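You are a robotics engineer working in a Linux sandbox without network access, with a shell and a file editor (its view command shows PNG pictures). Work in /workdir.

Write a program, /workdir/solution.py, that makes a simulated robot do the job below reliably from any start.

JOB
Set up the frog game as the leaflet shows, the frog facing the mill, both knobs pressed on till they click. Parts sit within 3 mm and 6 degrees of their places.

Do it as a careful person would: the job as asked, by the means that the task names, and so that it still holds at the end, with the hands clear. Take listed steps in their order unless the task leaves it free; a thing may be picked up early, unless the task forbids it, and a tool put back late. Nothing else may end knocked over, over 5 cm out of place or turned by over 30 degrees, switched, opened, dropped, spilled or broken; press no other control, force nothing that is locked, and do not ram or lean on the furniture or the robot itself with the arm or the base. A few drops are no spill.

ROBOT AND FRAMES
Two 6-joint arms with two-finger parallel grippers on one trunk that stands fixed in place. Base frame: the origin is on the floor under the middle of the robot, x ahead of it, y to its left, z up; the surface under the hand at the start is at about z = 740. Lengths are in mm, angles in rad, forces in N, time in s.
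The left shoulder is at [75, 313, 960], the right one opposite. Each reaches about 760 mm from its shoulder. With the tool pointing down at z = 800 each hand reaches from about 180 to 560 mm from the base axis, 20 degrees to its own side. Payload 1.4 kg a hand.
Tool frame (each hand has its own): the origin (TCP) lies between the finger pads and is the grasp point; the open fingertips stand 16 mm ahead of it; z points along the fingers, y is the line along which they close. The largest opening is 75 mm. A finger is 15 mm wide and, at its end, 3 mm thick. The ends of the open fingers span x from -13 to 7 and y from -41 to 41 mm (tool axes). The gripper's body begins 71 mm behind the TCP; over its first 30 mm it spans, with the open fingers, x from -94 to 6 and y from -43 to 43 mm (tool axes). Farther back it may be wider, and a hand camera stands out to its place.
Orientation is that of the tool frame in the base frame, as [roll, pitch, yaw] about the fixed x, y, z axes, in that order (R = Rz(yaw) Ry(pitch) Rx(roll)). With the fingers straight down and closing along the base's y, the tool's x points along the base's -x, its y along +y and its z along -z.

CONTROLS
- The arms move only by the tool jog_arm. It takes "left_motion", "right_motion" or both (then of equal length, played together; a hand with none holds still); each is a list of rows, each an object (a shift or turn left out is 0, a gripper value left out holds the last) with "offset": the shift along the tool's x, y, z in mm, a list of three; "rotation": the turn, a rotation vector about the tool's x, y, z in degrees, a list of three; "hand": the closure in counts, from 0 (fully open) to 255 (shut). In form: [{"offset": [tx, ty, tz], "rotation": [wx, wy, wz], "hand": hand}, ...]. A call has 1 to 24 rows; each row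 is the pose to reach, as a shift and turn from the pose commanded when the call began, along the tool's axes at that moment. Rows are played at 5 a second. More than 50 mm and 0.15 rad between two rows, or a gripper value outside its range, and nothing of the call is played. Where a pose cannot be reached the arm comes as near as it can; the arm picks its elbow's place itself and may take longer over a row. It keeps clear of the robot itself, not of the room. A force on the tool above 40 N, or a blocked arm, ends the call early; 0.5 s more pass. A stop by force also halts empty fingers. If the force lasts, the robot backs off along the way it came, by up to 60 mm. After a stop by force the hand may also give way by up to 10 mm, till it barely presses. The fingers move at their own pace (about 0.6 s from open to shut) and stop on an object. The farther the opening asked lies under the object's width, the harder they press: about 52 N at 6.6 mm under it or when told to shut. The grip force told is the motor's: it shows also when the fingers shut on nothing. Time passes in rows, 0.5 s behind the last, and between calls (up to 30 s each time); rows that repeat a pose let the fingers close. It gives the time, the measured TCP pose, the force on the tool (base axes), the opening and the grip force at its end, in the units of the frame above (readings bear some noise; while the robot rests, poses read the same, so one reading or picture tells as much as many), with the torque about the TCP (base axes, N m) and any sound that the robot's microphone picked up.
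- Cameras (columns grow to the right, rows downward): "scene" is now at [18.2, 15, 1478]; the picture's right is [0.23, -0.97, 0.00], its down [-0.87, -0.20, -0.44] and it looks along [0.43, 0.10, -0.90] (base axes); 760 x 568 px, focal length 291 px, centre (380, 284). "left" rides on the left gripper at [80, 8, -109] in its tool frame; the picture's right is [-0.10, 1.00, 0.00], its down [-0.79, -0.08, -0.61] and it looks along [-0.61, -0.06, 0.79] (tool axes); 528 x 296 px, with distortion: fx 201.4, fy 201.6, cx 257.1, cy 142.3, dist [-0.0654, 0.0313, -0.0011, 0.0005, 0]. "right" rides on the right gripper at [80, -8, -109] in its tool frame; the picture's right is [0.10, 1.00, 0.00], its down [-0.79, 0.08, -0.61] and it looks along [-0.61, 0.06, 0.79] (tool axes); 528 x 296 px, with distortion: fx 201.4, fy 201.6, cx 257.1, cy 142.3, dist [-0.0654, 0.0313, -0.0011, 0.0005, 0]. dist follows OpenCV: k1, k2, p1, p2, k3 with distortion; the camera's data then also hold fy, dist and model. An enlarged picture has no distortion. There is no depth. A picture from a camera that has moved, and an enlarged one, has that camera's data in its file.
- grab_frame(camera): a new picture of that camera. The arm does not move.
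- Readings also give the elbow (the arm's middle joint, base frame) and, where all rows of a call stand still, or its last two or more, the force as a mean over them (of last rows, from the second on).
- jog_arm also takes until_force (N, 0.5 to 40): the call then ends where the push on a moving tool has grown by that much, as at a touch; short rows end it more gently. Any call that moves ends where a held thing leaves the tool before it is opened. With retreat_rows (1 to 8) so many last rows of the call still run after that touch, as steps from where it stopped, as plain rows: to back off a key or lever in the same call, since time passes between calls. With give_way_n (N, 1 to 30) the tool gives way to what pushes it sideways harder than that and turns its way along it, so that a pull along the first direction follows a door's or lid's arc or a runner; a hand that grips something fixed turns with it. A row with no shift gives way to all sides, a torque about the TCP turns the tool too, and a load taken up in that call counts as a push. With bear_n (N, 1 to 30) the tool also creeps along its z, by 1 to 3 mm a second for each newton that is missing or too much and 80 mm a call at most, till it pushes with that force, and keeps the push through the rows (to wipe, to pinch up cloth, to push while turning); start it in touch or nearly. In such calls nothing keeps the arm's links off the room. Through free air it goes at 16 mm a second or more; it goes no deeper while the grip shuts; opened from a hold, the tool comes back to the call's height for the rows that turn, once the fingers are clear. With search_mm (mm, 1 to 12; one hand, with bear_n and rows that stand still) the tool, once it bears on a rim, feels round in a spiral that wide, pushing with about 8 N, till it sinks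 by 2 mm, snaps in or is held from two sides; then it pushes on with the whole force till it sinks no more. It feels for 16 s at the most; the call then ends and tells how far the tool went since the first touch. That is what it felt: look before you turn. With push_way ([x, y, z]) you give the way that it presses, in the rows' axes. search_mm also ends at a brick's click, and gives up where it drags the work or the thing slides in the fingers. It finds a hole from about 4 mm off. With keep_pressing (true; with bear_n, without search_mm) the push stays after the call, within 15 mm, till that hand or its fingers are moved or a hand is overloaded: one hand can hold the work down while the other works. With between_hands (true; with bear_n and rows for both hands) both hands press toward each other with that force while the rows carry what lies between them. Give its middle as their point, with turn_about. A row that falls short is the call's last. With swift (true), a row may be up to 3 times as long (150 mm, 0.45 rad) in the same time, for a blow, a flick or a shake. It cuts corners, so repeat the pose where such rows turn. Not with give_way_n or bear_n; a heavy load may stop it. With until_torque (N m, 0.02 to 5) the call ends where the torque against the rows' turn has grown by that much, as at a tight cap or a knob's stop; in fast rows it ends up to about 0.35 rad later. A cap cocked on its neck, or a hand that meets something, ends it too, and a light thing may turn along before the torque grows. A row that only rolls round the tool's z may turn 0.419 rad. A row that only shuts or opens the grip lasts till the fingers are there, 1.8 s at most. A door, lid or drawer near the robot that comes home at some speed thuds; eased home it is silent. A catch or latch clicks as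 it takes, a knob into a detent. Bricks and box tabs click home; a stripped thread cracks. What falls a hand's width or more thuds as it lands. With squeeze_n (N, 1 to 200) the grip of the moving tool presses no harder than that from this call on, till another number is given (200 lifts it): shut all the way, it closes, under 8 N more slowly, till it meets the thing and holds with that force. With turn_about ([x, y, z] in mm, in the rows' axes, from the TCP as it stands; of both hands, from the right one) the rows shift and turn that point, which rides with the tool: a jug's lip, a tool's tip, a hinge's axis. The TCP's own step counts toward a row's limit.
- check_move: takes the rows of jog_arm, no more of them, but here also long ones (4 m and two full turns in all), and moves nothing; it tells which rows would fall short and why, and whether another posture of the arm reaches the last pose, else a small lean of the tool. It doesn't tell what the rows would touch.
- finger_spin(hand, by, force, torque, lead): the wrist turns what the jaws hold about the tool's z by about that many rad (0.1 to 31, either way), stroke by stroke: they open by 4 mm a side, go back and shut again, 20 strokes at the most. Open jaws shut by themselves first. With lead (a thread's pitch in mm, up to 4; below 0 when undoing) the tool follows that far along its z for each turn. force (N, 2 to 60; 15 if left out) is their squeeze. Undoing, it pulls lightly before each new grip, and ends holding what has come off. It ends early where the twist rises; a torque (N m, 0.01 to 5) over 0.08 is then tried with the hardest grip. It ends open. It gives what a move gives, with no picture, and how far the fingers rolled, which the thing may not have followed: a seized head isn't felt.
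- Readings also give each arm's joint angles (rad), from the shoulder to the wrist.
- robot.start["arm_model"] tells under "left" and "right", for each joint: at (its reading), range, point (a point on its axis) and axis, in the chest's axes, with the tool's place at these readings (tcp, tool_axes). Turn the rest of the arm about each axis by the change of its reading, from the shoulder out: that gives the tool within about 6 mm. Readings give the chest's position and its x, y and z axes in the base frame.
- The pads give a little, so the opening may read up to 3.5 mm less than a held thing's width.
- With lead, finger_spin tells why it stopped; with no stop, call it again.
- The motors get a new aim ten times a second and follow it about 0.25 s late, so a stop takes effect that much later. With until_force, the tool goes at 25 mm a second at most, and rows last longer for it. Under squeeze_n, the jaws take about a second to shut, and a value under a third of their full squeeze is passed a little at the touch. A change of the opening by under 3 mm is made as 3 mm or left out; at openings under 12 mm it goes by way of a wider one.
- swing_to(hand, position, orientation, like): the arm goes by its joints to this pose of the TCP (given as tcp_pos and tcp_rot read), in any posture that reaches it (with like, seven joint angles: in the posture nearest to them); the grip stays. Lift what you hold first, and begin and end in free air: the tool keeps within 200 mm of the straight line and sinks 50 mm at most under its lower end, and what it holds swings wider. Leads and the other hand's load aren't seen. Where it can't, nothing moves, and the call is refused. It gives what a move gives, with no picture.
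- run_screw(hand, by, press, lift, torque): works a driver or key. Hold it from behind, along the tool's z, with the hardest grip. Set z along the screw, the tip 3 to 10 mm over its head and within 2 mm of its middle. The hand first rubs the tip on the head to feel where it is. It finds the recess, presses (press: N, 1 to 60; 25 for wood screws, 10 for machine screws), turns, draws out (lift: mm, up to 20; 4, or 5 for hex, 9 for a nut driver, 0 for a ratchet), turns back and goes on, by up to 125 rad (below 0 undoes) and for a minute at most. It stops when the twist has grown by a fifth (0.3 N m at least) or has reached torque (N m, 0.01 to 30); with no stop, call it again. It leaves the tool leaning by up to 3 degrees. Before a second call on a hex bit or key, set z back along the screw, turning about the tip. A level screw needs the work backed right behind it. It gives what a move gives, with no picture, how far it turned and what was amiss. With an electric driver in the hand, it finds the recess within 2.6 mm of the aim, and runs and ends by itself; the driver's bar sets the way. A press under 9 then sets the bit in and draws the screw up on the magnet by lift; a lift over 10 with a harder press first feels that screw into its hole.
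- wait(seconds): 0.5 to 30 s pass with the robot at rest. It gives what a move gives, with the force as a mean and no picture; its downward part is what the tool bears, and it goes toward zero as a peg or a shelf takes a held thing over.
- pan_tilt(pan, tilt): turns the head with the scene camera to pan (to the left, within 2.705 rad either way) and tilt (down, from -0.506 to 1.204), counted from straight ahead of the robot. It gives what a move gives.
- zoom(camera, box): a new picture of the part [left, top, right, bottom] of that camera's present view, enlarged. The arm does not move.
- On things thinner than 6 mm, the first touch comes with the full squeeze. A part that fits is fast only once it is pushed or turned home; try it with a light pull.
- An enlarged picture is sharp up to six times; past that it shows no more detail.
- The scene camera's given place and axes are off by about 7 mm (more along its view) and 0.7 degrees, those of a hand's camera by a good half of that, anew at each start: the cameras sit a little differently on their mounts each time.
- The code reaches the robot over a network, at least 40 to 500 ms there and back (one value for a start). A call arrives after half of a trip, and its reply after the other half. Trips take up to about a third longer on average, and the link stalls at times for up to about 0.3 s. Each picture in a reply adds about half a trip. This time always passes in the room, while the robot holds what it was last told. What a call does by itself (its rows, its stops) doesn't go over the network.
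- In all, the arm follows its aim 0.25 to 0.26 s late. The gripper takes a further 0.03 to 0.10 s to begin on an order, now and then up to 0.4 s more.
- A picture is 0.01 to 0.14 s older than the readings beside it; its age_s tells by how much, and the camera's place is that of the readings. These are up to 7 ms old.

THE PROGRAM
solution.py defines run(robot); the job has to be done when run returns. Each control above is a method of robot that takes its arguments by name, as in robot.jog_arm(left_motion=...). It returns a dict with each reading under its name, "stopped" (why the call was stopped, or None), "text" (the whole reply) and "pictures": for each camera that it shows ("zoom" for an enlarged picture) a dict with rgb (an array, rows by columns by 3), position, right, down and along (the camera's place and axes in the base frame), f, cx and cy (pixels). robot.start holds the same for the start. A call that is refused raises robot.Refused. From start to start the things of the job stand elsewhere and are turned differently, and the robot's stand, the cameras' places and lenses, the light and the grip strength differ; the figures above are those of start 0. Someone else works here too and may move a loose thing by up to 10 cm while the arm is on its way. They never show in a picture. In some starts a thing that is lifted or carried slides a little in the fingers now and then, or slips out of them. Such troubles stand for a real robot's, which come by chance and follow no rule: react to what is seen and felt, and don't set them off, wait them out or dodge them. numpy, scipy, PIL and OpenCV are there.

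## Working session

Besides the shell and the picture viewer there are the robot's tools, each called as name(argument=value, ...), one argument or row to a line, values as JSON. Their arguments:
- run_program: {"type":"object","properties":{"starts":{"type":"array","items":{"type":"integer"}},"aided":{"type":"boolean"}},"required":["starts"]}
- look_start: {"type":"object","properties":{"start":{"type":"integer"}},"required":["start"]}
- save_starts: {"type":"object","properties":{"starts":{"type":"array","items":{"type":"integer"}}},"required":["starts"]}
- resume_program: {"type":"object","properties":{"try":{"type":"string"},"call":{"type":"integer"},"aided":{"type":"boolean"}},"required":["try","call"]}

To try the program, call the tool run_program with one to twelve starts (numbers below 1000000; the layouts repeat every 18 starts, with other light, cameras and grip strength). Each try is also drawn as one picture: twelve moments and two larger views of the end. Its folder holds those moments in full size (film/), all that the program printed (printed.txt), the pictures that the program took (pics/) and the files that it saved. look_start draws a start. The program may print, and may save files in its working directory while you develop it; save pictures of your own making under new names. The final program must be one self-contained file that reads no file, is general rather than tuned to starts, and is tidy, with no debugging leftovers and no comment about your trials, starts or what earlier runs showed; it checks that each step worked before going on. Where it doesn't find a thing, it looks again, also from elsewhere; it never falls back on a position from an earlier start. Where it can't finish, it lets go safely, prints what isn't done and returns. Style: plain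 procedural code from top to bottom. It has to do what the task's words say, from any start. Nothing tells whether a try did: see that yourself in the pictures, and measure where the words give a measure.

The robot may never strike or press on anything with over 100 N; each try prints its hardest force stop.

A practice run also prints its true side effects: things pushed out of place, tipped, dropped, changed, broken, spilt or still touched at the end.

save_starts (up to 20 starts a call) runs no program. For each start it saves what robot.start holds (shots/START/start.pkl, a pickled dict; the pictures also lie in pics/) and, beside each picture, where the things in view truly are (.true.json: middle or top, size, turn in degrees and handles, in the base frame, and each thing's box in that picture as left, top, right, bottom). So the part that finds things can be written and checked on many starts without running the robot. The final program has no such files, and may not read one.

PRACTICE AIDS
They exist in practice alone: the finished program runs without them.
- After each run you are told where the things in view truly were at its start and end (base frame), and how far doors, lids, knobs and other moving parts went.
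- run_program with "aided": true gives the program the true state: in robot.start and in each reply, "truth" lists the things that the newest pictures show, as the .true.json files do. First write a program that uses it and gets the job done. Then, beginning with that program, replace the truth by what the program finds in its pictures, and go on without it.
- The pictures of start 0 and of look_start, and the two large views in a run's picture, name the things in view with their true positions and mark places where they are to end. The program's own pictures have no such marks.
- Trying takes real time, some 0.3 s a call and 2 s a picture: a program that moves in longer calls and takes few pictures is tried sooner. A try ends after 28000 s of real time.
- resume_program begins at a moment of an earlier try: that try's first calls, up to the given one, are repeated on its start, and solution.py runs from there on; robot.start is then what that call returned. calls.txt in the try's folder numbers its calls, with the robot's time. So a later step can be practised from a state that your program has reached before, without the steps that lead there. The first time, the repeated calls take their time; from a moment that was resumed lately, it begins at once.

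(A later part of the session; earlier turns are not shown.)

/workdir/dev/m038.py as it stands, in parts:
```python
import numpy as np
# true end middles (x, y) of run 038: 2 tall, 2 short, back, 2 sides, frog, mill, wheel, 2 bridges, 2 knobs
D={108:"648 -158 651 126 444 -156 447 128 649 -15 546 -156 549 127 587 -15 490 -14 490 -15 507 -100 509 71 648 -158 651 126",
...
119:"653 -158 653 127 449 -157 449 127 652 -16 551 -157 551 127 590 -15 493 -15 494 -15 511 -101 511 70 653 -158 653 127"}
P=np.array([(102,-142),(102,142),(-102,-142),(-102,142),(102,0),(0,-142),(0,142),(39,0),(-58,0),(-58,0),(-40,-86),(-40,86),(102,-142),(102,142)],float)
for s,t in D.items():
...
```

run_program(
  starts=[120,121,122,123,124,125,126,127,128,129,130,131],
)

```text
start 120: the program ran to its end; ended at 1219 s after 999 calls; force stops 0; side effects: none; picture: runs/041_start120/film.png
truly, at the start (base frame, mm): tall post middle [628.0, 446.0, 794.0], turned -104.0 degrees; short post middle [420.0, 349.0, 769.0], turned -116.0 degrees; tall post middle [564.0, 380.0, 794.0], turned -89.0 degrees; short post middle [349.0, 270.0, 769.0], turned -53.0 degrees; back panel middle [540.0, 310.0, 792.0], turned 0.0 degrees; side panel middle [540.0, 260.0, 784.0], turned 0.0 degrees; side panel middle [540.0, 210.0, 784.0], turned 0.0 degrees; cast frog middle [765.0, -166.0, 773.0], turned -108.0 degrees; mill frame middle [629.0, -290.0, 763.0], turned -105.0 degrees; paddle wheel middle [428.0, -250.0, 753.0], turned -78.0 degrees; bridge middle [737.0, -260.0, 767.0], turned -118.0 degrees; bridge middle [508.0, -284.0, 767.0], turned -120.0 degrees; post knob middle [474.0, -363.0, 754.0], turned -67.0 degrees; post knob middle [326.0, -284.0, 754.0], turned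 -101.0 degrees; game board middle [550.0, -15.0, 757.0], turned -90.0 degrees
truly, at the end (base frame, mm): tall post middle [652.0, 127.0, 812.0], turned -90.0 degrees; short post middle [448.0, 127.0, 787.0], turned -180.0 degrees; tall post middle [653.0, -157.0, 812.0], turned -180.0 degrees; short post middle [449.0, -157.0, 787.0], turned -180.0 degrees; back panel middle [652.0, -14.0, 821.0], turned -90.0 degrees; side panel middle [549.0, 127.0, 813.0], turned 0.0 degrees; side panel middle [550.0, -156.0, 813.0], turned 0.0 degrees; cast frog middle [590.0, -15.0, 798.0], turned -90.0 degrees; mill frame middle [493.0, -15.0, 788.0], turned -90.0 degrees; paddle wheel middle [493.0, -15.0, 799.0], turned 90.0 degrees; bridge middle [511.0, -101.0, 792.0], turned -90.0 degrees; bridge middle [510.0, 71.0, 792.0], turned -90.0 degrees; post knob middle [653.0, -157.0, 871.0], turned 8.0 degrees; post knob middle [652.0, 127.0, 871.0], turned -105.0 degrees
Setback: the arm stopped: stopped in row 5 (right hand): the held thing left the tool; the commanded pose is now the measured one
The frog game is set up.

start 121: the program ran to its end; ended at 1049 s after 821 calls; force stops 0; side effects: none; picture: runs/041_start121/film.png
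truly, at the start (base frame, mm): tall post middle [589.0, 450.0, 794.0], turned -92.0 degrees; short post middle [557.0, 374.0, 769.0], turned -61.0 degrees; tall post middle [632.0, 362.0, 794.0], turned -98.0 degrees; short post middle [398.0, 408.0, 769.0], turned -52.0 degrees; back panel middle [540.0, 310.0, 792.0], turned 0.0 degrees; side panel middle [540.0, 260.0, 784.0], turned 0.0 degrees; side panel middle [540.0, 210.0, 784.0], turned 0.0 degrees; cast frog middle [641.0, -268.0, 773.0], turned -58.0 degrees; mill frame middle [489.0, -271.0, 763.0], turned -87.0 degrees; paddle wheel middle [347.0, -155.0, 753.0], turned -69.0 degrees; bridge middle [748.0, -389.0, 767.0], turned -116.0 degrees; bridge middle [546.0, -249.0, 767.0], turned -91.0 degrees; post knob middle [420.0, -256.0, 754.0], turned -76.0 degrees; post knob middle [302.0, -306.0, 754.0], turned -84.0 degrees
truly, at the end (base frame, mm): tall post middle [652.0, 128.0, 812.0], turned -90.0 degrees; short post middle [448.0, 128.0, 787.0], turned -180.0 degrees; tall post middle [652.0, -156.0, 812.0], turned -180.0 degrees; short post middle [448.0, -156.0, 787.0], turned -180.0 degrees; back panel middle [651.0, -15.0, 821.0], turned -90.0 degrees; side panel middle [549.0, 128.0, 813.0], turned 0.0 degrees; side panel middle [550.0, -157.0, 813.0], turned 0.0 degrees; cast frog middle [589.0, -14.0, 798.0], turned -90.0 degrees; mill frame middle [492.0, -15.0, 788.0], turned -90.0 degrees; paddle wheel middle [492.0, -16.0, 799.0], turned -90.0 degrees; bridge middle [511.0, -101.0, 792.0], turned -90.0 degrees; bridge middle [510.0, 71.0, 792.0], turned -90.0 degrees; post knob middle [652.0, 128.0, 871.0], turned -17.0 degrees; post knob middle [652.0, -156.0, 871.0], turned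 -73.0 degrees
The frog game is set up.

start 122: the program ran to its end; ended at 1073 s after 752 calls; force stops 0; side effects: none; picture: runs/041_start122/film.png
truly, at the start (base frame, mm): tall post middle [675.0, 417.0, 794.0], turned -80.0 degrees; short post middle [370.0, 346.0, 769.0], turned -104.0 degrees; tall post middle [610.0, 369.0, 794.0], turned -97.0 degrees; short post middle [548.0, 392.0, 769.0], turned -84.0 degrees; back panel middle [540.0, 310.0, 792.0], turned 0.0 degrees; side panel middle [540.0, 260.0, 784.0], turned 0.0 degrees; side panel middle [540.0, 210.0, 784.0], turned 0.0 degrees; cast frog middle [632.0, -288.0, 773.0], turned -53.0 degrees; mill frame middle [489.0, -239.0, 763.0], turned -69.0 degrees; paddle wheel middle [344.0, -182.0, 753.0], turned -79.0 degrees; bridge middle [655.0, -413.0, 767.0], turned -101.0 degrees; bridge middle [510.0, -411.0, 767.0], turned -82.0 degrees; post knob middle [380.0, -375.0, 754.0], turned -60.0 degrees; post knob middle [332.0, -407.0, 754.0], turned -90.0 degrees
truly, at the end (base frame, mm): tall post middle [653.0, 126.0, 812.0], turned -90.0 degrees; short post middle [448.0, -157.0, 787.0], turned 179.0 degrees; tall post middle [652.0, -158.0, 812.0], turned 180.0 degrees; short post middle [449.0, 127.0, 787.0], turned 180.0 degrees; back panel middle [652.0, -15.0, 821.0], turned -90.0 degrees; side panel middle [551.0, 127.0, 813.0], turned 0.0 degrees; side panel middle [549.0, -158.0, 813.0], turned 0.0 degrees; cast frog middle [589.0, -16.0, 798.0], turned -91.0 degrees; mill frame middle [492.0, -16.0, 788.0], turned -90.0 degrees; paddle wheel middle [493.0, -16.0, 799.0], turned -90.0 degrees; bridge middle [510.0, -101.0, 792.0], turned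 -90.0 degrees; bridge middle [511.0, 70.0, 792.0], turned 90.0 degrees; post knob middle [653.0, 126.0, 871.0], turned 17.0 degrees; post knob middle [652.0, -158.0, 871.0], turned -44.0 degrees
Setback: the arm stopped: stopped in row 17 (right hand): the held thing left the tool; the commanded pose is now the measured one
The frog game is set up.

start 123: the program ran to its end; ended at 1073 s after 831 calls; force stops 0; side effects: none; picture: runs/041_start123/film.png
truly, at the start (base frame, mm): tall post middle [615.0, 419.0, 794.0], turned -97.0 degrees; short post middle [416.0, 347.0, 769.0], turned -107.0 degrees; tall post middle [685.0, 266.0, 794.0], turned -57.0 degrees; short post middle [492.0, 365.0, 769.0], turned -63.0 degrees; back panel middle [540.0, 310.0, 792.0], turned 0.0 degrees; side panel middle [540.0, 260.0, 784.0], turned 0.0 degrees; side panel middle [540.0, 210.0, 784.0], turned 0.0 degrees; cast frog middle [639.0, -288.0, 773.0], turned -83.0 degrees; mill frame middle [521.0, -255.0, 763.0], turned -125.0 degrees; paddle wheel middle [363.0, -261.0, 753.0], turned -52.0 degrees; bridge middle [633.0, -381.0, 767.0], turned -89.0 degrees; bridge middle [544.0, -369.0, 767.0], turned -55.0 degrees; post knob middle [362.0, -369.0, 754.0], turned -84.0 degrees; post knob middle [427.0, -350.0, 754.0], turned -79.0 degrees
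truly, at the end (base frame, mm): tall post middle [650.0, 127.0, 812.0], turned -90.0 degrees; short post middle [447.0, -157.0, 787.0], turned 90.0 degrees; tall post middle [650.0, -157.0, 812.0], turned -180.0 degrees; short post middle [446.0, 127.0, 787.0], turned 90.0 degrees; back panel middle [650.0, -15.0, 821.0], turned -90.0 degrees; side panel middle [548.0, 127.0, 813.0], turned 0.0 degrees; side panel middle [548.0, -157.0, 813.0], turned 0.0 degrees; cast frog middle [588.0, -15.0, 798.0], turned -90.0 degrees; mill frame middle [490.0, -15.0, 788.0], turned -90.0 degrees; paddle wheel middle [490.0, -17.0, 799.0], turned 90.0 degrees; bridge middle [509.0, -101.0, 792.0], turned -90.0 degrees; bridge middle [508.0, 71.0, 792.0], turned 90.0 degrees; post knob middle [650.0, -157.0, 871.0], turned -63.0 degrees; post knob middle [650.0, 127.0, 871.0], turned -12.0 degrees
Setback: the mill is no longer where it was seen
The frog game is set up.

start 124: the program ran to its end; ended at 1326 s after 942 calls; force stops 0; side effects: none; picture: runs/041_start124/film.png
truly, at the start (base frame, mm): tall post middle [636.0, 432.0, 794.0], turned -94.0 degrees; short post middle [360.0, 370.0, 769.0], turned -112.0 degrees; tall post middle [537.0, 401.0, 794.0], turned -77.0 degrees; short post middle [503.0, 462.0, 769.0], turned -108.0 degrees; back panel middle [540.0, 310.0, 792.0], turned 0.0 degrees; side panel middle [540.0, 260.0, 784.0], turned 0.0 degrees; side panel middle [540.0, 210.0, 784.0], turned 0.0 degrees; cast frog middle [630.0, -250.0, 773.0], turned -68.0 degrees; mill frame middle [508.0, -248.0, 763.0], turned -112.0 degrees; paddle wheel middle [417.0, -262.0, 753.0], turned -75.0 degrees; bridge middle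 [763.0, -292.0, 767.0], turned -90.0 degrees; bridge middle [544.0, -360.0, 767.0], turned -73.0 degrees; post knob middle [364.0, -369.0, 754.0], turned -96.0 degrees; post knob middle [546.0, -441.0, 754.0], turned -109.0 degrees
truly, at the end (base frame, mm): tall post middle [652.0, 126.0, 812.0], turned -90.0 degrees; short post middle [448.0, -157.0, 787.0], turned 180.0 degrees; tall post middle [652.0, -158.0, 812.0], turned 180.0 degrees; short post middle [448.0, 127.0, 787.0], turned 180.0 degrees; back panel middle [652.0, -16.0, 821.0], turned -90.0 degrees; side panel middle [549.0, 127.0, 813.0], turned 0.0 degrees; side panel middle [550.0, -158.0, 813.0], turned 0.0 degrees; cast frog middle [589.0, -16.0, 798.0], turned -90.0 degrees; mill frame middle [492.0, -15.0, 788.0], turned -90.0 degrees; paddle wheel middle [491.0, -15.0, 799.0], turned 90.0 degrees; bridge middle [510.0, -101.0, 792.0], turned -90.0 degrees; bridge middle [510.0, 71.0, 792.0], turned 90.0 degrees; post knob middle [652.0, 126.0, 871.0], turned 67.0 degrees; post knob middle [652.0, -158.0, 871.0], turned -82.0 degrees
Setback: the arm stopped: stopped in row 16 (right hand): the held thing left the tool; the commanded pose is now the measured one
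Setback: the arm stopped: stopped in row 14 (right hand): the held thing left the tool; the commanded pose is now the measured one
The frog game is set up.

start 125: the program ran to its end; ended at 1105 s after 848 calls; force stops 0; side effects: none; picture: runs/041_start125/film.png
truly, at the start (base frame, mm): tall post middle [651.0, 402.0, 794.0], turned -84.0 degrees; short post middle [605.0, 397.0, 769.0], turned -85.0 degrees; tall post middle [692.0, 358.0, 794.0], turned -107.0 degrees; short post middle [293.0, 379.0, 769.0], turned -107.0 degrees; back panel middle [540.0, 310.0, 792.0], turned 0.0 degrees; side panel middle [540.0, 260.0, 784.0], turned 0.0 degrees; side panel middle [540.0, 210.0, 784.0], turned 0.0 degrees; cast frog middle [626.0, -283.0, 773.0], turned -53.0 degrees; mill frame middle [520.0, -286.0, 763.0], turned -89.0 degrees; paddle wheel middle [379.0, -278.0, 753.0], turned -75.0 degrees; bridge middle [642.0, -371.0, 767.0], turned -123.0 degrees; bridge middle [558.0, -402.0, 767.0], turned -81.0 degrees; post knob middle [435.0, -349.0, 754.0], turned -114.0 degrees; post knob middle [504.0, -377.0, 754.0], turned -64.0 degrees
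truly, at the end (base frame, mm): tall post middle [652.0, 127.0, 812.0], turned -90.0 degrees; short post middle [448.0, 128.0, 787.0], turned 180.0 degrees; tall post middle [651.0, -157.0, 812.0], turned 180.0 degrees; short post middle [447.0, -156.0, 787.0], turned 90.0 degrees; back panel middle [651.0, -16.0, 821.0], turned -90.0 degrees; side panel middle [549.0, 127.0, 813.0], turned 0.0 degrees; side panel middle [549.0, -157.0, 813.0], turned 0.0 degrees; cast frog middle [589.0, -15.0, 798.0], turned -90.0 degrees; mill frame middle [492.0, -15.0, 788.0], turned -90.0 degrees; paddle wheel middle [492.0, -15.0, 799.0], turned 90.0 degrees; bridge middle [509.0, -101.0, 792.0], turned -90.0 degrees; bridge middle [510.0, 71.0, 792.0], turned 90.0 degrees; post knob middle [652.0, 127.0, 871.0], turned -30.0 degrees; post knob middle [651.0, -157.0, 871.0], turned -7.0 degrees
The frog game is set up.

start 126: the program ran to its end; ended at 1204 s after 924 calls; force stops 0; side effects: none; picture: runs/041_start126/film.png
truly, at the start (base frame, mm): tall post middle [511.0, 350.0, 794.0], turned -93.0 degrees; short post middle [396.0, 269.0, 769.0], turned -63.0 degrees; tall post middle [574.0, 432.0, 794.0], turned -84.0 degrees; short post middle [378.0, 405.0, 769.0], turned -110.0 degrees; back panel middle [540.0, 310.0, 792.0], turned 0.0 degrees; side panel middle [540.0, 260.0, 784.0], turned 0.0 degrees; side panel middle [540.0, 210.0, 784.0], turned 0.0 degrees; cast frog middle [655.0, -268.0, 773.0], turned -99.0 degrees; mill frame middle [560.0, -236.0, 763.0], turned -128.0 degrees; paddle wheel middle [446.0, -243.0, 753.0], turned -56.0 degrees; bridge middle [603.0, -369.0, 767.0], turned -104.0 degrees; bridge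 middle [496.0, -341.0, 767.0], turned -119.0 degrees; post knob middle [375.0, -271.0, 754.0], turned -117.0 degrees; post knob middle [387.0, -341.0, 754.0], turned -69.0 degrees
truly, at the end (base frame, mm): tall post middle [651.0, -157.0, 812.0], turned 180.0 degrees; short post middle [447.0, -157.0, 787.0], turned 180.0 degrees; tall post middle [652.0, 126.0, 812.0], turned -90.0 degrees; short post middle [448.0, 128.0, 787.0], turned 180.0 degrees; back panel middle [651.0, -16.0, 821.0], turned -90.0 degrees; side panel middle [549.0, 128.0, 813.0], turned 0.0 degrees; side panel middle [549.0, -157.0, 813.0], turned 0.0 degrees; cast frog middle [589.0, -15.0, 798.0], turned -90.0 degrees; mill frame middle [492.0, -15.0, 788.0], turned -90.0 degrees; paddle wheel middle [491.0, -14.0, 799.0], turned 90.0 degrees; bridge middle [510.0, -100.0, 792.0], turned -90.0 degrees; bridge middle [510.0, 71.0, 792.0], turned -90.0 degrees; post knob middle [652.0, 126.0, 871.0], turned -111.0 degrees; post knob middle [651.0, -157.0, 871.0], turned -60.0 degrees
Setback: the arm stopped: stopped in row 6 (left hand): the held thing left the tool; the commanded pose is now the measured one
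Setback: the arm stopped: stopped in row 5 (right hand): the held thing left the tool; the commanded pose is now the measured one
The frog game is set up.

start 127: the program ran to its end; ended at 1110 s after 890 calls; force stops 0; side effects: none; picture: runs/041_start127/film.png
truly, at the start (base frame, mm): tall post middle [740.0, 301.0, 794.0], turned -92.0 degrees; short post middle [493.0, 390.0, 769.0], turned -63.0 degrees; tall post middle [612.0, 429.0, 794.0], turned -84.0 degrees; short post middle [496.0, 443.0, 769.0], turned -58.0 degrees; back panel middle [540.0, 310.0, 792.0], turned 0.0 degrees; side panel middle [540.0, 260.0, 784.0], turned 0.0 degrees; side panel middle [540.0, 210.0, 784.0], turned 0.0 degrees; cast frog middle [649.0, -259.0, 773.0], turned -64.0 degrees; mill frame middle [512.0, -231.0, 763.0], turned -101.0 degrees; paddle wheel middle [401.0, -246.0, 753.0], turned -55.0 degrees; bridge middle [599.0, -355.0, 767.0], turned -110.0 degrees; bridge middle [506.0, -380.0, 767.0], turned -76.0 degrees; post knob middle [409.0, -313.0, 754.0], turned -106.0 degrees; post knob middle [535.0, -460.0, 754.0], turned -73.0 degrees
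truly, at the end (base frame, mm): tall post middle [650.0, -158.0, 812.0], turned 180.0 degrees; short post middle [446.0, -157.0, 787.0], turned -90.0 degrees; tall post middle [651.0, 126.0, 812.0], turned -90.0 degrees; short post middle [447.0, 127.0, 787.0], turned 180.0 degrees; back panel middle [650.0, -16.0, 821.0], turned -90.0 degrees; side panel middle [549.0, 126.0, 813.0], turned 0.0 degrees; side panel middle [548.0, -157.0, 813.0], turned 0.0 degrees; cast frog middle [588.0, -15.0, 798.0], turned -90.0 degrees; mill frame middle [491.0, -16.0, 788.0], turned -90.0 degrees; paddle wheel middle [491.0, -15.0, 799.0], turned 90.0 degrees; bridge middle [508.0, -101.0, 792.0], turned -91.0 degrees; bridge middle [509.0, 70.0, 792.0], turned 90.0 degrees; post knob middle [651.0, 126.0, 871.0], turned -39.0 degrees; post knob middle [650.0, -158.0, 871.0], turned -33.0 degrees
Setback: the arm stopped: stopped in row 4 (left hand): the held thing left the tool; the commanded pose is now the measured one
The frog game is set up.

start 128: the program ran to its end; ended at 1052 s after 867 calls; force stops 0; side effects: none; picture: runs/041_start128/film.png
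truly, at the start (base frame, mm): tall post middle [622.0, 449.0, 794.0], turned -83.0 degrees; short post middle [436.0, 345.0, 769.0], turned -125.0 degrees; tall post middle [625.0, 345.0, 794.0], turned -61.0 degrees; short post middle [350.0, 361.0, 769.0], turned -65.0 degrees; back panel middle [540.0, 310.0, 792.0], turned 0.0 degrees; side panel middle [540.0, 260.0, 784.0], turned 0.0 degrees; side panel middle [540.0, 210.0, 784.0], turned 0.0 degrees; cast frog middle [635.0, -230.0, 773.0], turned -109.0 degrees; mill frame middle [541.0, -276.0, 763.0], turned -83.0 degrees; paddle wheel middle [333.0, -255.0, 753.0], turned -66.0 degrees; bridge middle [620.0, -313.0, 767.0], turned -88.0 degrees; bridge middle [533.0, -422.0, 767.0], turned -120.0 degrees; post knob middle [459.0, -219.0, 754.0], turned -103.0 degrees; post knob middle [426.0, -451.0, 754.0], turned -72.0 degrees
truly, at the end (base frame, mm): tall post middle [652.0, 128.0, 812.0], turned -90.0 degrees; short post middle [448.0, 128.0, 787.0], turned -180.0 degrees; tall post middle [653.0, -155.0, 812.0], turned -90.0 degrees; short post middle [449.0, -156.0, 787.0], turned -180.0 degrees; back panel middle [652.0, -13.0, 821.0], turned -90.0 degrees; side panel middle [549.0, 129.0, 813.0], turned 0.0 degrees; side panel middle [551.0, -155.0, 813.0], turned 0.0 degrees; cast frog middle [590.0, -14.0, 798.0], turned -90.0 degrees; mill frame middle [492.0, -14.0, 788.0], turned -90.0 degrees; paddle wheel middle [492.0, -13.0, 799.0], turned 89.0 degrees; bridge middle [510.0, 72.0, 792.0], turned -90.0 degrees; bridge middle [511.0, -100.0, 792.0], turned -90.0 degrees; post knob middle [652.0, 128.0, 871.0], turned -57.0 degrees; post knob middle [653.0, -155.0, 871.0], turned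 -30.0 degrees
The frog game is set up.

start 129: the program ran to its end; ended at 1040 s after 796 calls; force stops 0; side effects: none; picture: runs/041_start129/film.png
truly, at the start (base frame, mm): tall post middle [766.0, 260.0, 794.0], turned -87.0 degrees; short post middle [494.0, 357.0, 769.0], turned -112.0 degrees; tall post middle [565.0, 352.0, 794.0], turned -70.0 degrees; short post middle [306.0, 268.0, 769.0], turned -114.0 degrees; back panel middle [540.0, 310.0, 792.0], turned 0.0 degrees; side panel middle [540.0, 260.0, 784.0], turned 0.0 degrees; side panel middle [540.0, 210.0, 784.0], turned 0.0 degrees; cast frog middle [636.0, -280.0, 773.0], turned -99.0 degrees; mill frame middle [503.0, -255.0, 763.0], turned -129.0 degrees; paddle wheel middle [326.0, -151.0, 753.0], turned -58.0 degrees; bridge middle [613.0, -382.0, 767.0], turned -116.0 degrees; bridge middle [516.0, -346.0, 767.0], turned -117.0 degrees; post knob middle [398.0, -359.0, 754.0], turned -114.0 degrees; post knob middle [310.0, -398.0, 754.0], turned -98.0 degrees
truly, at the end (base frame, mm): tall post middle [654.0, -157.0, 812.0], turned 180.0 degrees; short post middle [449.0, 128.0, 787.0], turned 90.0 degrees; tall post middle [654.0, 128.0, 812.0], turned 90.0 degrees; short post middle [449.0, -156.0, 787.0], turned 90.0 degrees; back panel middle [654.0, -14.0, 821.0], turned -90.0 degrees; side panel middle [552.0, 128.0, 813.0], turned 0.0 degrees; side panel middle [552.0, -156.0, 813.0], turned 0.0 degrees; cast frog middle [591.0, -14.0, 798.0], turned -90.0 degrees; mill frame middle [494.0, -14.0, 788.0], turned -90.0 degrees; paddle wheel middle [494.0, -13.0, 799.0], turned -91.0 degrees; bridge middle [511.0, -100.0, 792.0], turned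 -90.0 degrees; bridge middle [512.0, 71.0, 792.0], turned -90.0 degrees; post knob middle [654.0, 128.0, 871.0], turned -19.0 degrees; post knob middle [654.0, -157.0, 871.0], turned -37.0 degrees
The frog game is set up.

start 130: the program ran to its end; ended at 1322 s after 917 calls; force stops 0; side effects: none; picture: runs/041_start130/film.png
truly, at the start (base frame, mm): tall post middle [774.0, 344.0, 794.0], turned -83.0 degrees; short post middle [376.0, 341.0, 769.0], turned -102.0 degrees; tall post middle [566.0, 438.0, 794.0], turned -58.0 degrees; short post middle [516.0, 399.0, 769.0], turned -56.0 degrees; back panel middle [540.0, 310.0, 792.0], turned 0.0 degrees; side panel middle [540.0, 260.0, 784.0], turned 0.0 degrees; side panel middle [540.0, 210.0, 784.0], turned 0.0 degrees; cast frog middle [626.0, -287.0, 773.0], turned -48.0 degrees; mill frame middle [491.0, -252.0, 763.0], turned -70.0 degrees; paddle wheel middle [363.0, -272.0, 753.0], turned -94.0 degrees; bridge middle [702.0, -397.0, 767.0], turned -115.0 degrees; bridge middle [515.0, -339.0, 767.0], turned -61.0 degrees; post knob middle [522.0, -413.0, 754.0], turned -107.0 degrees; post knob middle [321.0, -390.0, 754.0], turned -63.0 degrees
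truly, at the end (base frame, mm): tall post middle [651.0, -159.0, 812.0], turned 180.0 degrees; short post middle [448.0, -157.0, 787.0], turned 179.0 degrees; tall post middle [653.0, 126.0, 812.0], turned -90.0 degrees; short post middle [449.0, 128.0, 787.0], turned 180.0 degrees; back panel middle [652.0, -17.0, 821.0], turned -90.0 degrees; side panel middle [551.0, 127.0, 813.0], turned -1.0 degrees; side panel middle [550.0, -158.0, 813.0], turned -1.0 degrees; cast frog middle [590.0, -16.0, 798.0], turned -91.0 degrees; mill frame middle [492.0, -15.0, 788.0], turned -90.0 degrees; paddle wheel middle [493.0, -15.0, 799.0], turned -90.0 degrees; bridge middle [510.0, -101.0, 792.0], turned -90.0 degrees; bridge middle [511.0, 71.0, 792.0], turned 90.0 degrees; post knob middle [653.0, 126.0, 871.0], turned -24.0 degrees; post knob middle [651.0, -159.0, 871.0], turned 4.0 degrees
The frog game is set up.

start 131: the program ran to its end; ended at 1314 s after 802 calls; force stops 0; side effects: none; picture: runs/041_start131/film.png
truly, at the start (base frame, mm): tall post middle [681.0, 415.0, 794.0], turned -108.0 degrees; short post middle [497.0, 376.0, 769.0], turned -115.0 degrees; tall post middle [678.0, 361.0, 794.0], turned -113.0 degrees; short post middle [330.0, 342.0, 769.0], turned -121.0 degrees; back panel middle [540.0, 310.0, 792.0], turned 0.0 degrees; side panel middle [540.0, 260.0, 784.0], turned 0.0 degrees; side panel middle [540.0, 210.0, 784.0], turned 0.0 degrees; cast frog middle [673.0, -249.0, 773.0], turned -85.0 degrees; mill frame middle [562.0, -241.0, 763.0], turned -83.0 degrees; paddle wheel middle [453.0, -271.0, 753.0], turned -57.0 degrees; bridge middle [597.0, -348.0, 767.0], turned -103.0 degrees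; bridge middle [503.0, -427.0, 767.0], turned -116.0 degrees; post knob middle [460.0, -348.0, 754.0], turned -98.0 degrees; post knob middle [332.0, -378.0, 754.0], turned -57.0 degrees
truly, at the end (base frame, mm): tall post middle [651.0, 128.0, 812.0], turned -90.0 degrees; short post middle [447.0, 128.0, 787.0], turned 90.0 degrees; tall post middle [652.0, -156.0, 812.0], turned -180.0 degrees; short post middle [448.0, -156.0, 787.0], turned 90.0 degrees; back panel middle [651.0, -14.0, 821.0], turned -90.0 degrees; side panel middle [549.0, 128.0, 813.0], turned 0.0 degrees; side panel middle [550.0, -156.0, 813.0], turned 0.0 degrees; cast frog middle [589.0, -14.0, 798.0], turned -90.0 degrees; mill frame middle [492.0, -14.0, 788.0], turned -90.0 degrees; paddle wheel middle [492.0, -15.0, 799.0], turned 90.0 degrees; bridge middle [509.0, 72.0, 792.0], turned -90.0 degrees; bridge middle [510.0, -100.0, 792.0], turned -90.0 degrees; post knob middle [651.0, 128.0, 871.0], turned -42.0 degrees; post knob middle [652.0, -156.0, 871.0], turned -5.0 degrees
Setback: the wheel is no longer where it was seen
The frog game is set up.
```

```bash
cd /workdir && cmp solution.py final_041.py && cmp solution.py runs/041_start131/solution.py && echo "solution.py = the file that ran"; python - <<'E'
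import re
s=open('/workdir/dev/m038.py').read()
D='''D={120:"653 -157 652 127 449 -157 448 127 652 -14 550 -156 549 127 590 -15 493 -15 493 -15 511 -101 510 71 653 -157 652 127",
121:"652 -156 652 128 448 -156 448 128 651 -15 550 -157 549 128 589 -14 492 -15 492 -16 511 -101 510 71 652 -156 652 128",
122:"652 -158 653 126 448 -157 449 127 652 -15 549 -158 551 127 589 -16 492 -16 493 -16 510 -101 511 70 652 -158 653 126",
123:"650 -157 650 127 447 -157 446 127 650 -15 548 -157 548 127 588 -15 490 -15 490 -17 509 -101 508 71 650 -157 650 127",
124:"652 -158 652 126 448 -157 448 127 652 -16 550 -158 549 127 589 -16 492 -15 491 -15 510 -101 510 71 652 -158 652 126",
125:"651 -157 652 127 447 -156 448 128 651 -16 549 -157 549 127 589 -15 492 -15 492 -15 509 -101 510 71 651 -157 652 127",
126:"651 -157 652 126 447 -157 448 128 651 -16 549 -157 549 128 589 -15 492 -15 491 -14 510 -100 510 71 651 -157 652 126",
127:"650 -158 651 126 446 -157 447 127 650 -16 548 -157 549 126 588 -15 491 -16 491 -15 508 -101 509 70 650 -158 651 126",
128:"653 -155 652 128 449 -156 448 128 652 -13 551 -155 549 129 590 -14 492 -14 492 -13 511 -100 510 72 653 -155 652 128",
129:"654 -157 654 128 449 -156 449 128 654 -14 552 -156 552 128 591 -14 494 -14 494 -13 511 -100 512 71 654 -157 654 128",
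130:"651 -159 653 126 448 -157 449 128 652 -17 550 -158 551 127 590 -16 492 -15 493 -15 510 -101 511 71 651 -159 653 126",
131:"652 -156 651 128 448 -156 447 128 651 -14 550 -156 549 128 589 -14 492 -14 492 -15 510 -100 509 72 652 -156 651 128"}
'''
exec('import numpy as np\n'+D+s[s.index('P=np.array'):])
E
ls runs/041_start122/film; grep -c . solution.py; grep -n "open(\|pickle\|DEV\|truth\|traceback\|import " solution.py
```

```text
solution.py = the file that ran
120 board off [0.4 0.1] deg 0.16 worst on board 1.2 worst on table 1.0
121 board off [-0.1  0.5] deg 0.1 worst on board 1.4 worst on table 1.4
122 board off [ 0.4 -0.6] deg -0.22 worst on board 1.1 worst on table 1.4
123 board off [-1.8 -0.2] deg 0.08 worst on board 1.8 worst on table 2.8
124 board off [-0.1 -0.5] deg -0.07 worst on board 1.1 worst on table 1.0
125 board off [-0.5  0.1] deg -0.18 worst on board 1.0 worst on table 1.4
126 board off [-0.5  0.1] deg -0.21 worst on board 1.4 worst on table 1.4
127 board off [-1.4 -0.5] deg -0.22 worst on board 0.8 worst on table 2.2
128 board off [0.4 1.4] deg 0.22 worst on board 1.0 worst on table 2.2
129 board off [1.8 0.9] deg -0.06 worst on board 1.1 worst on table 2.8
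130 board off [ 0.4 -0.6] deg -0.4 worst on board 0.9 worst on table 2.2
131 board off [-0.4  0.9] deg 0.16 worst on board 0.9 worst on table 1.4
00_0s.png
01_31s.png
02_82s.png
03_120s.png
04_173s.png
05_245s.png
06_381s.png
07_522s.png
08_650s.png
09_760s.png
10_937s.png
11_1073s.png
2144
12:import functools
13:import itertools
15:import cv2
16:import numpy as np
17:from scipy.spatial import ConvexHull
18:from scipy.spatial.transform import Rotation
```

View /workdir/runs/041_start122/film.png

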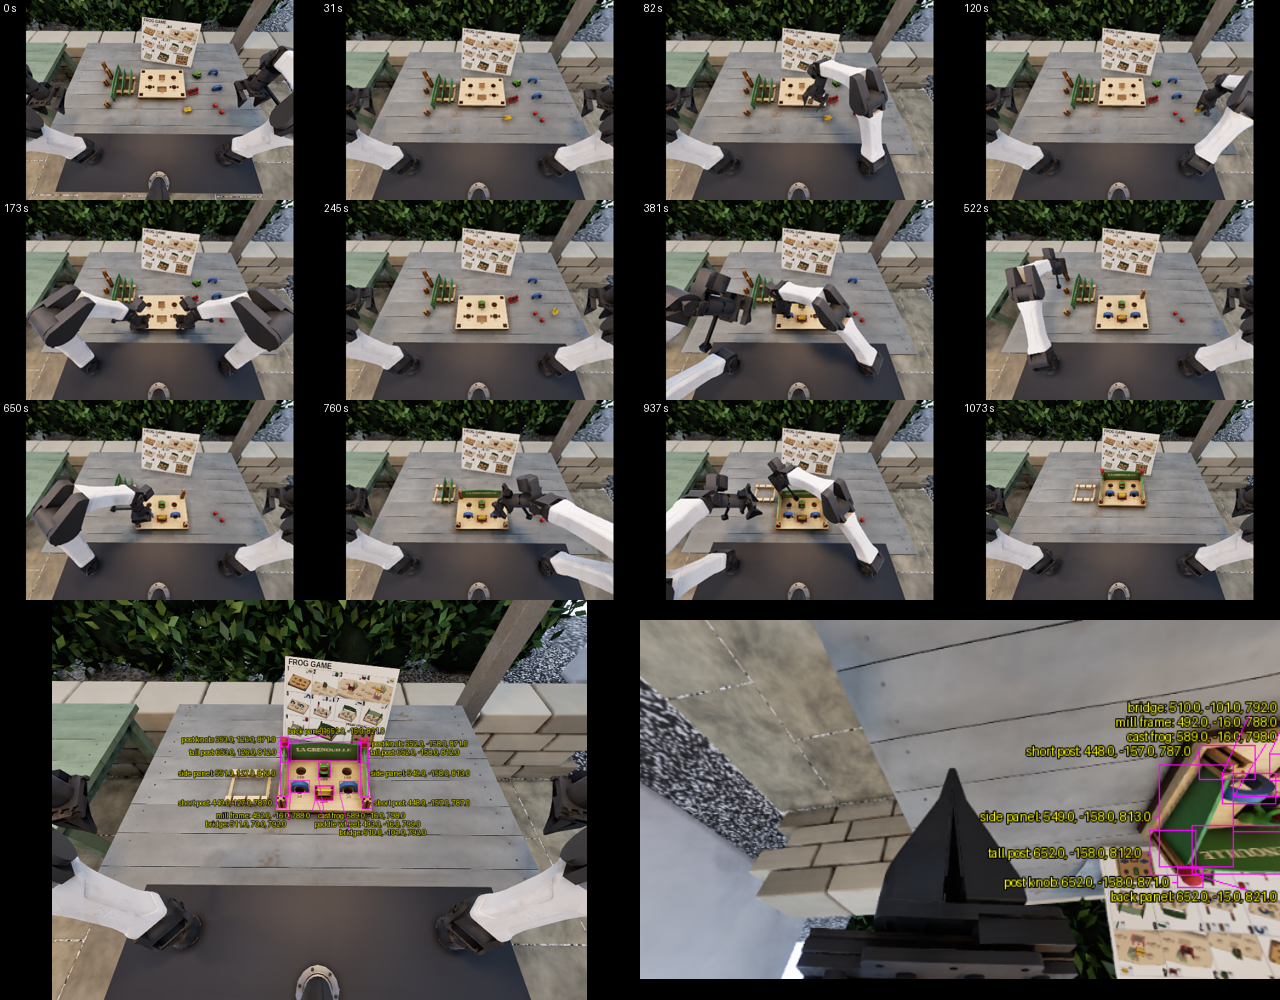

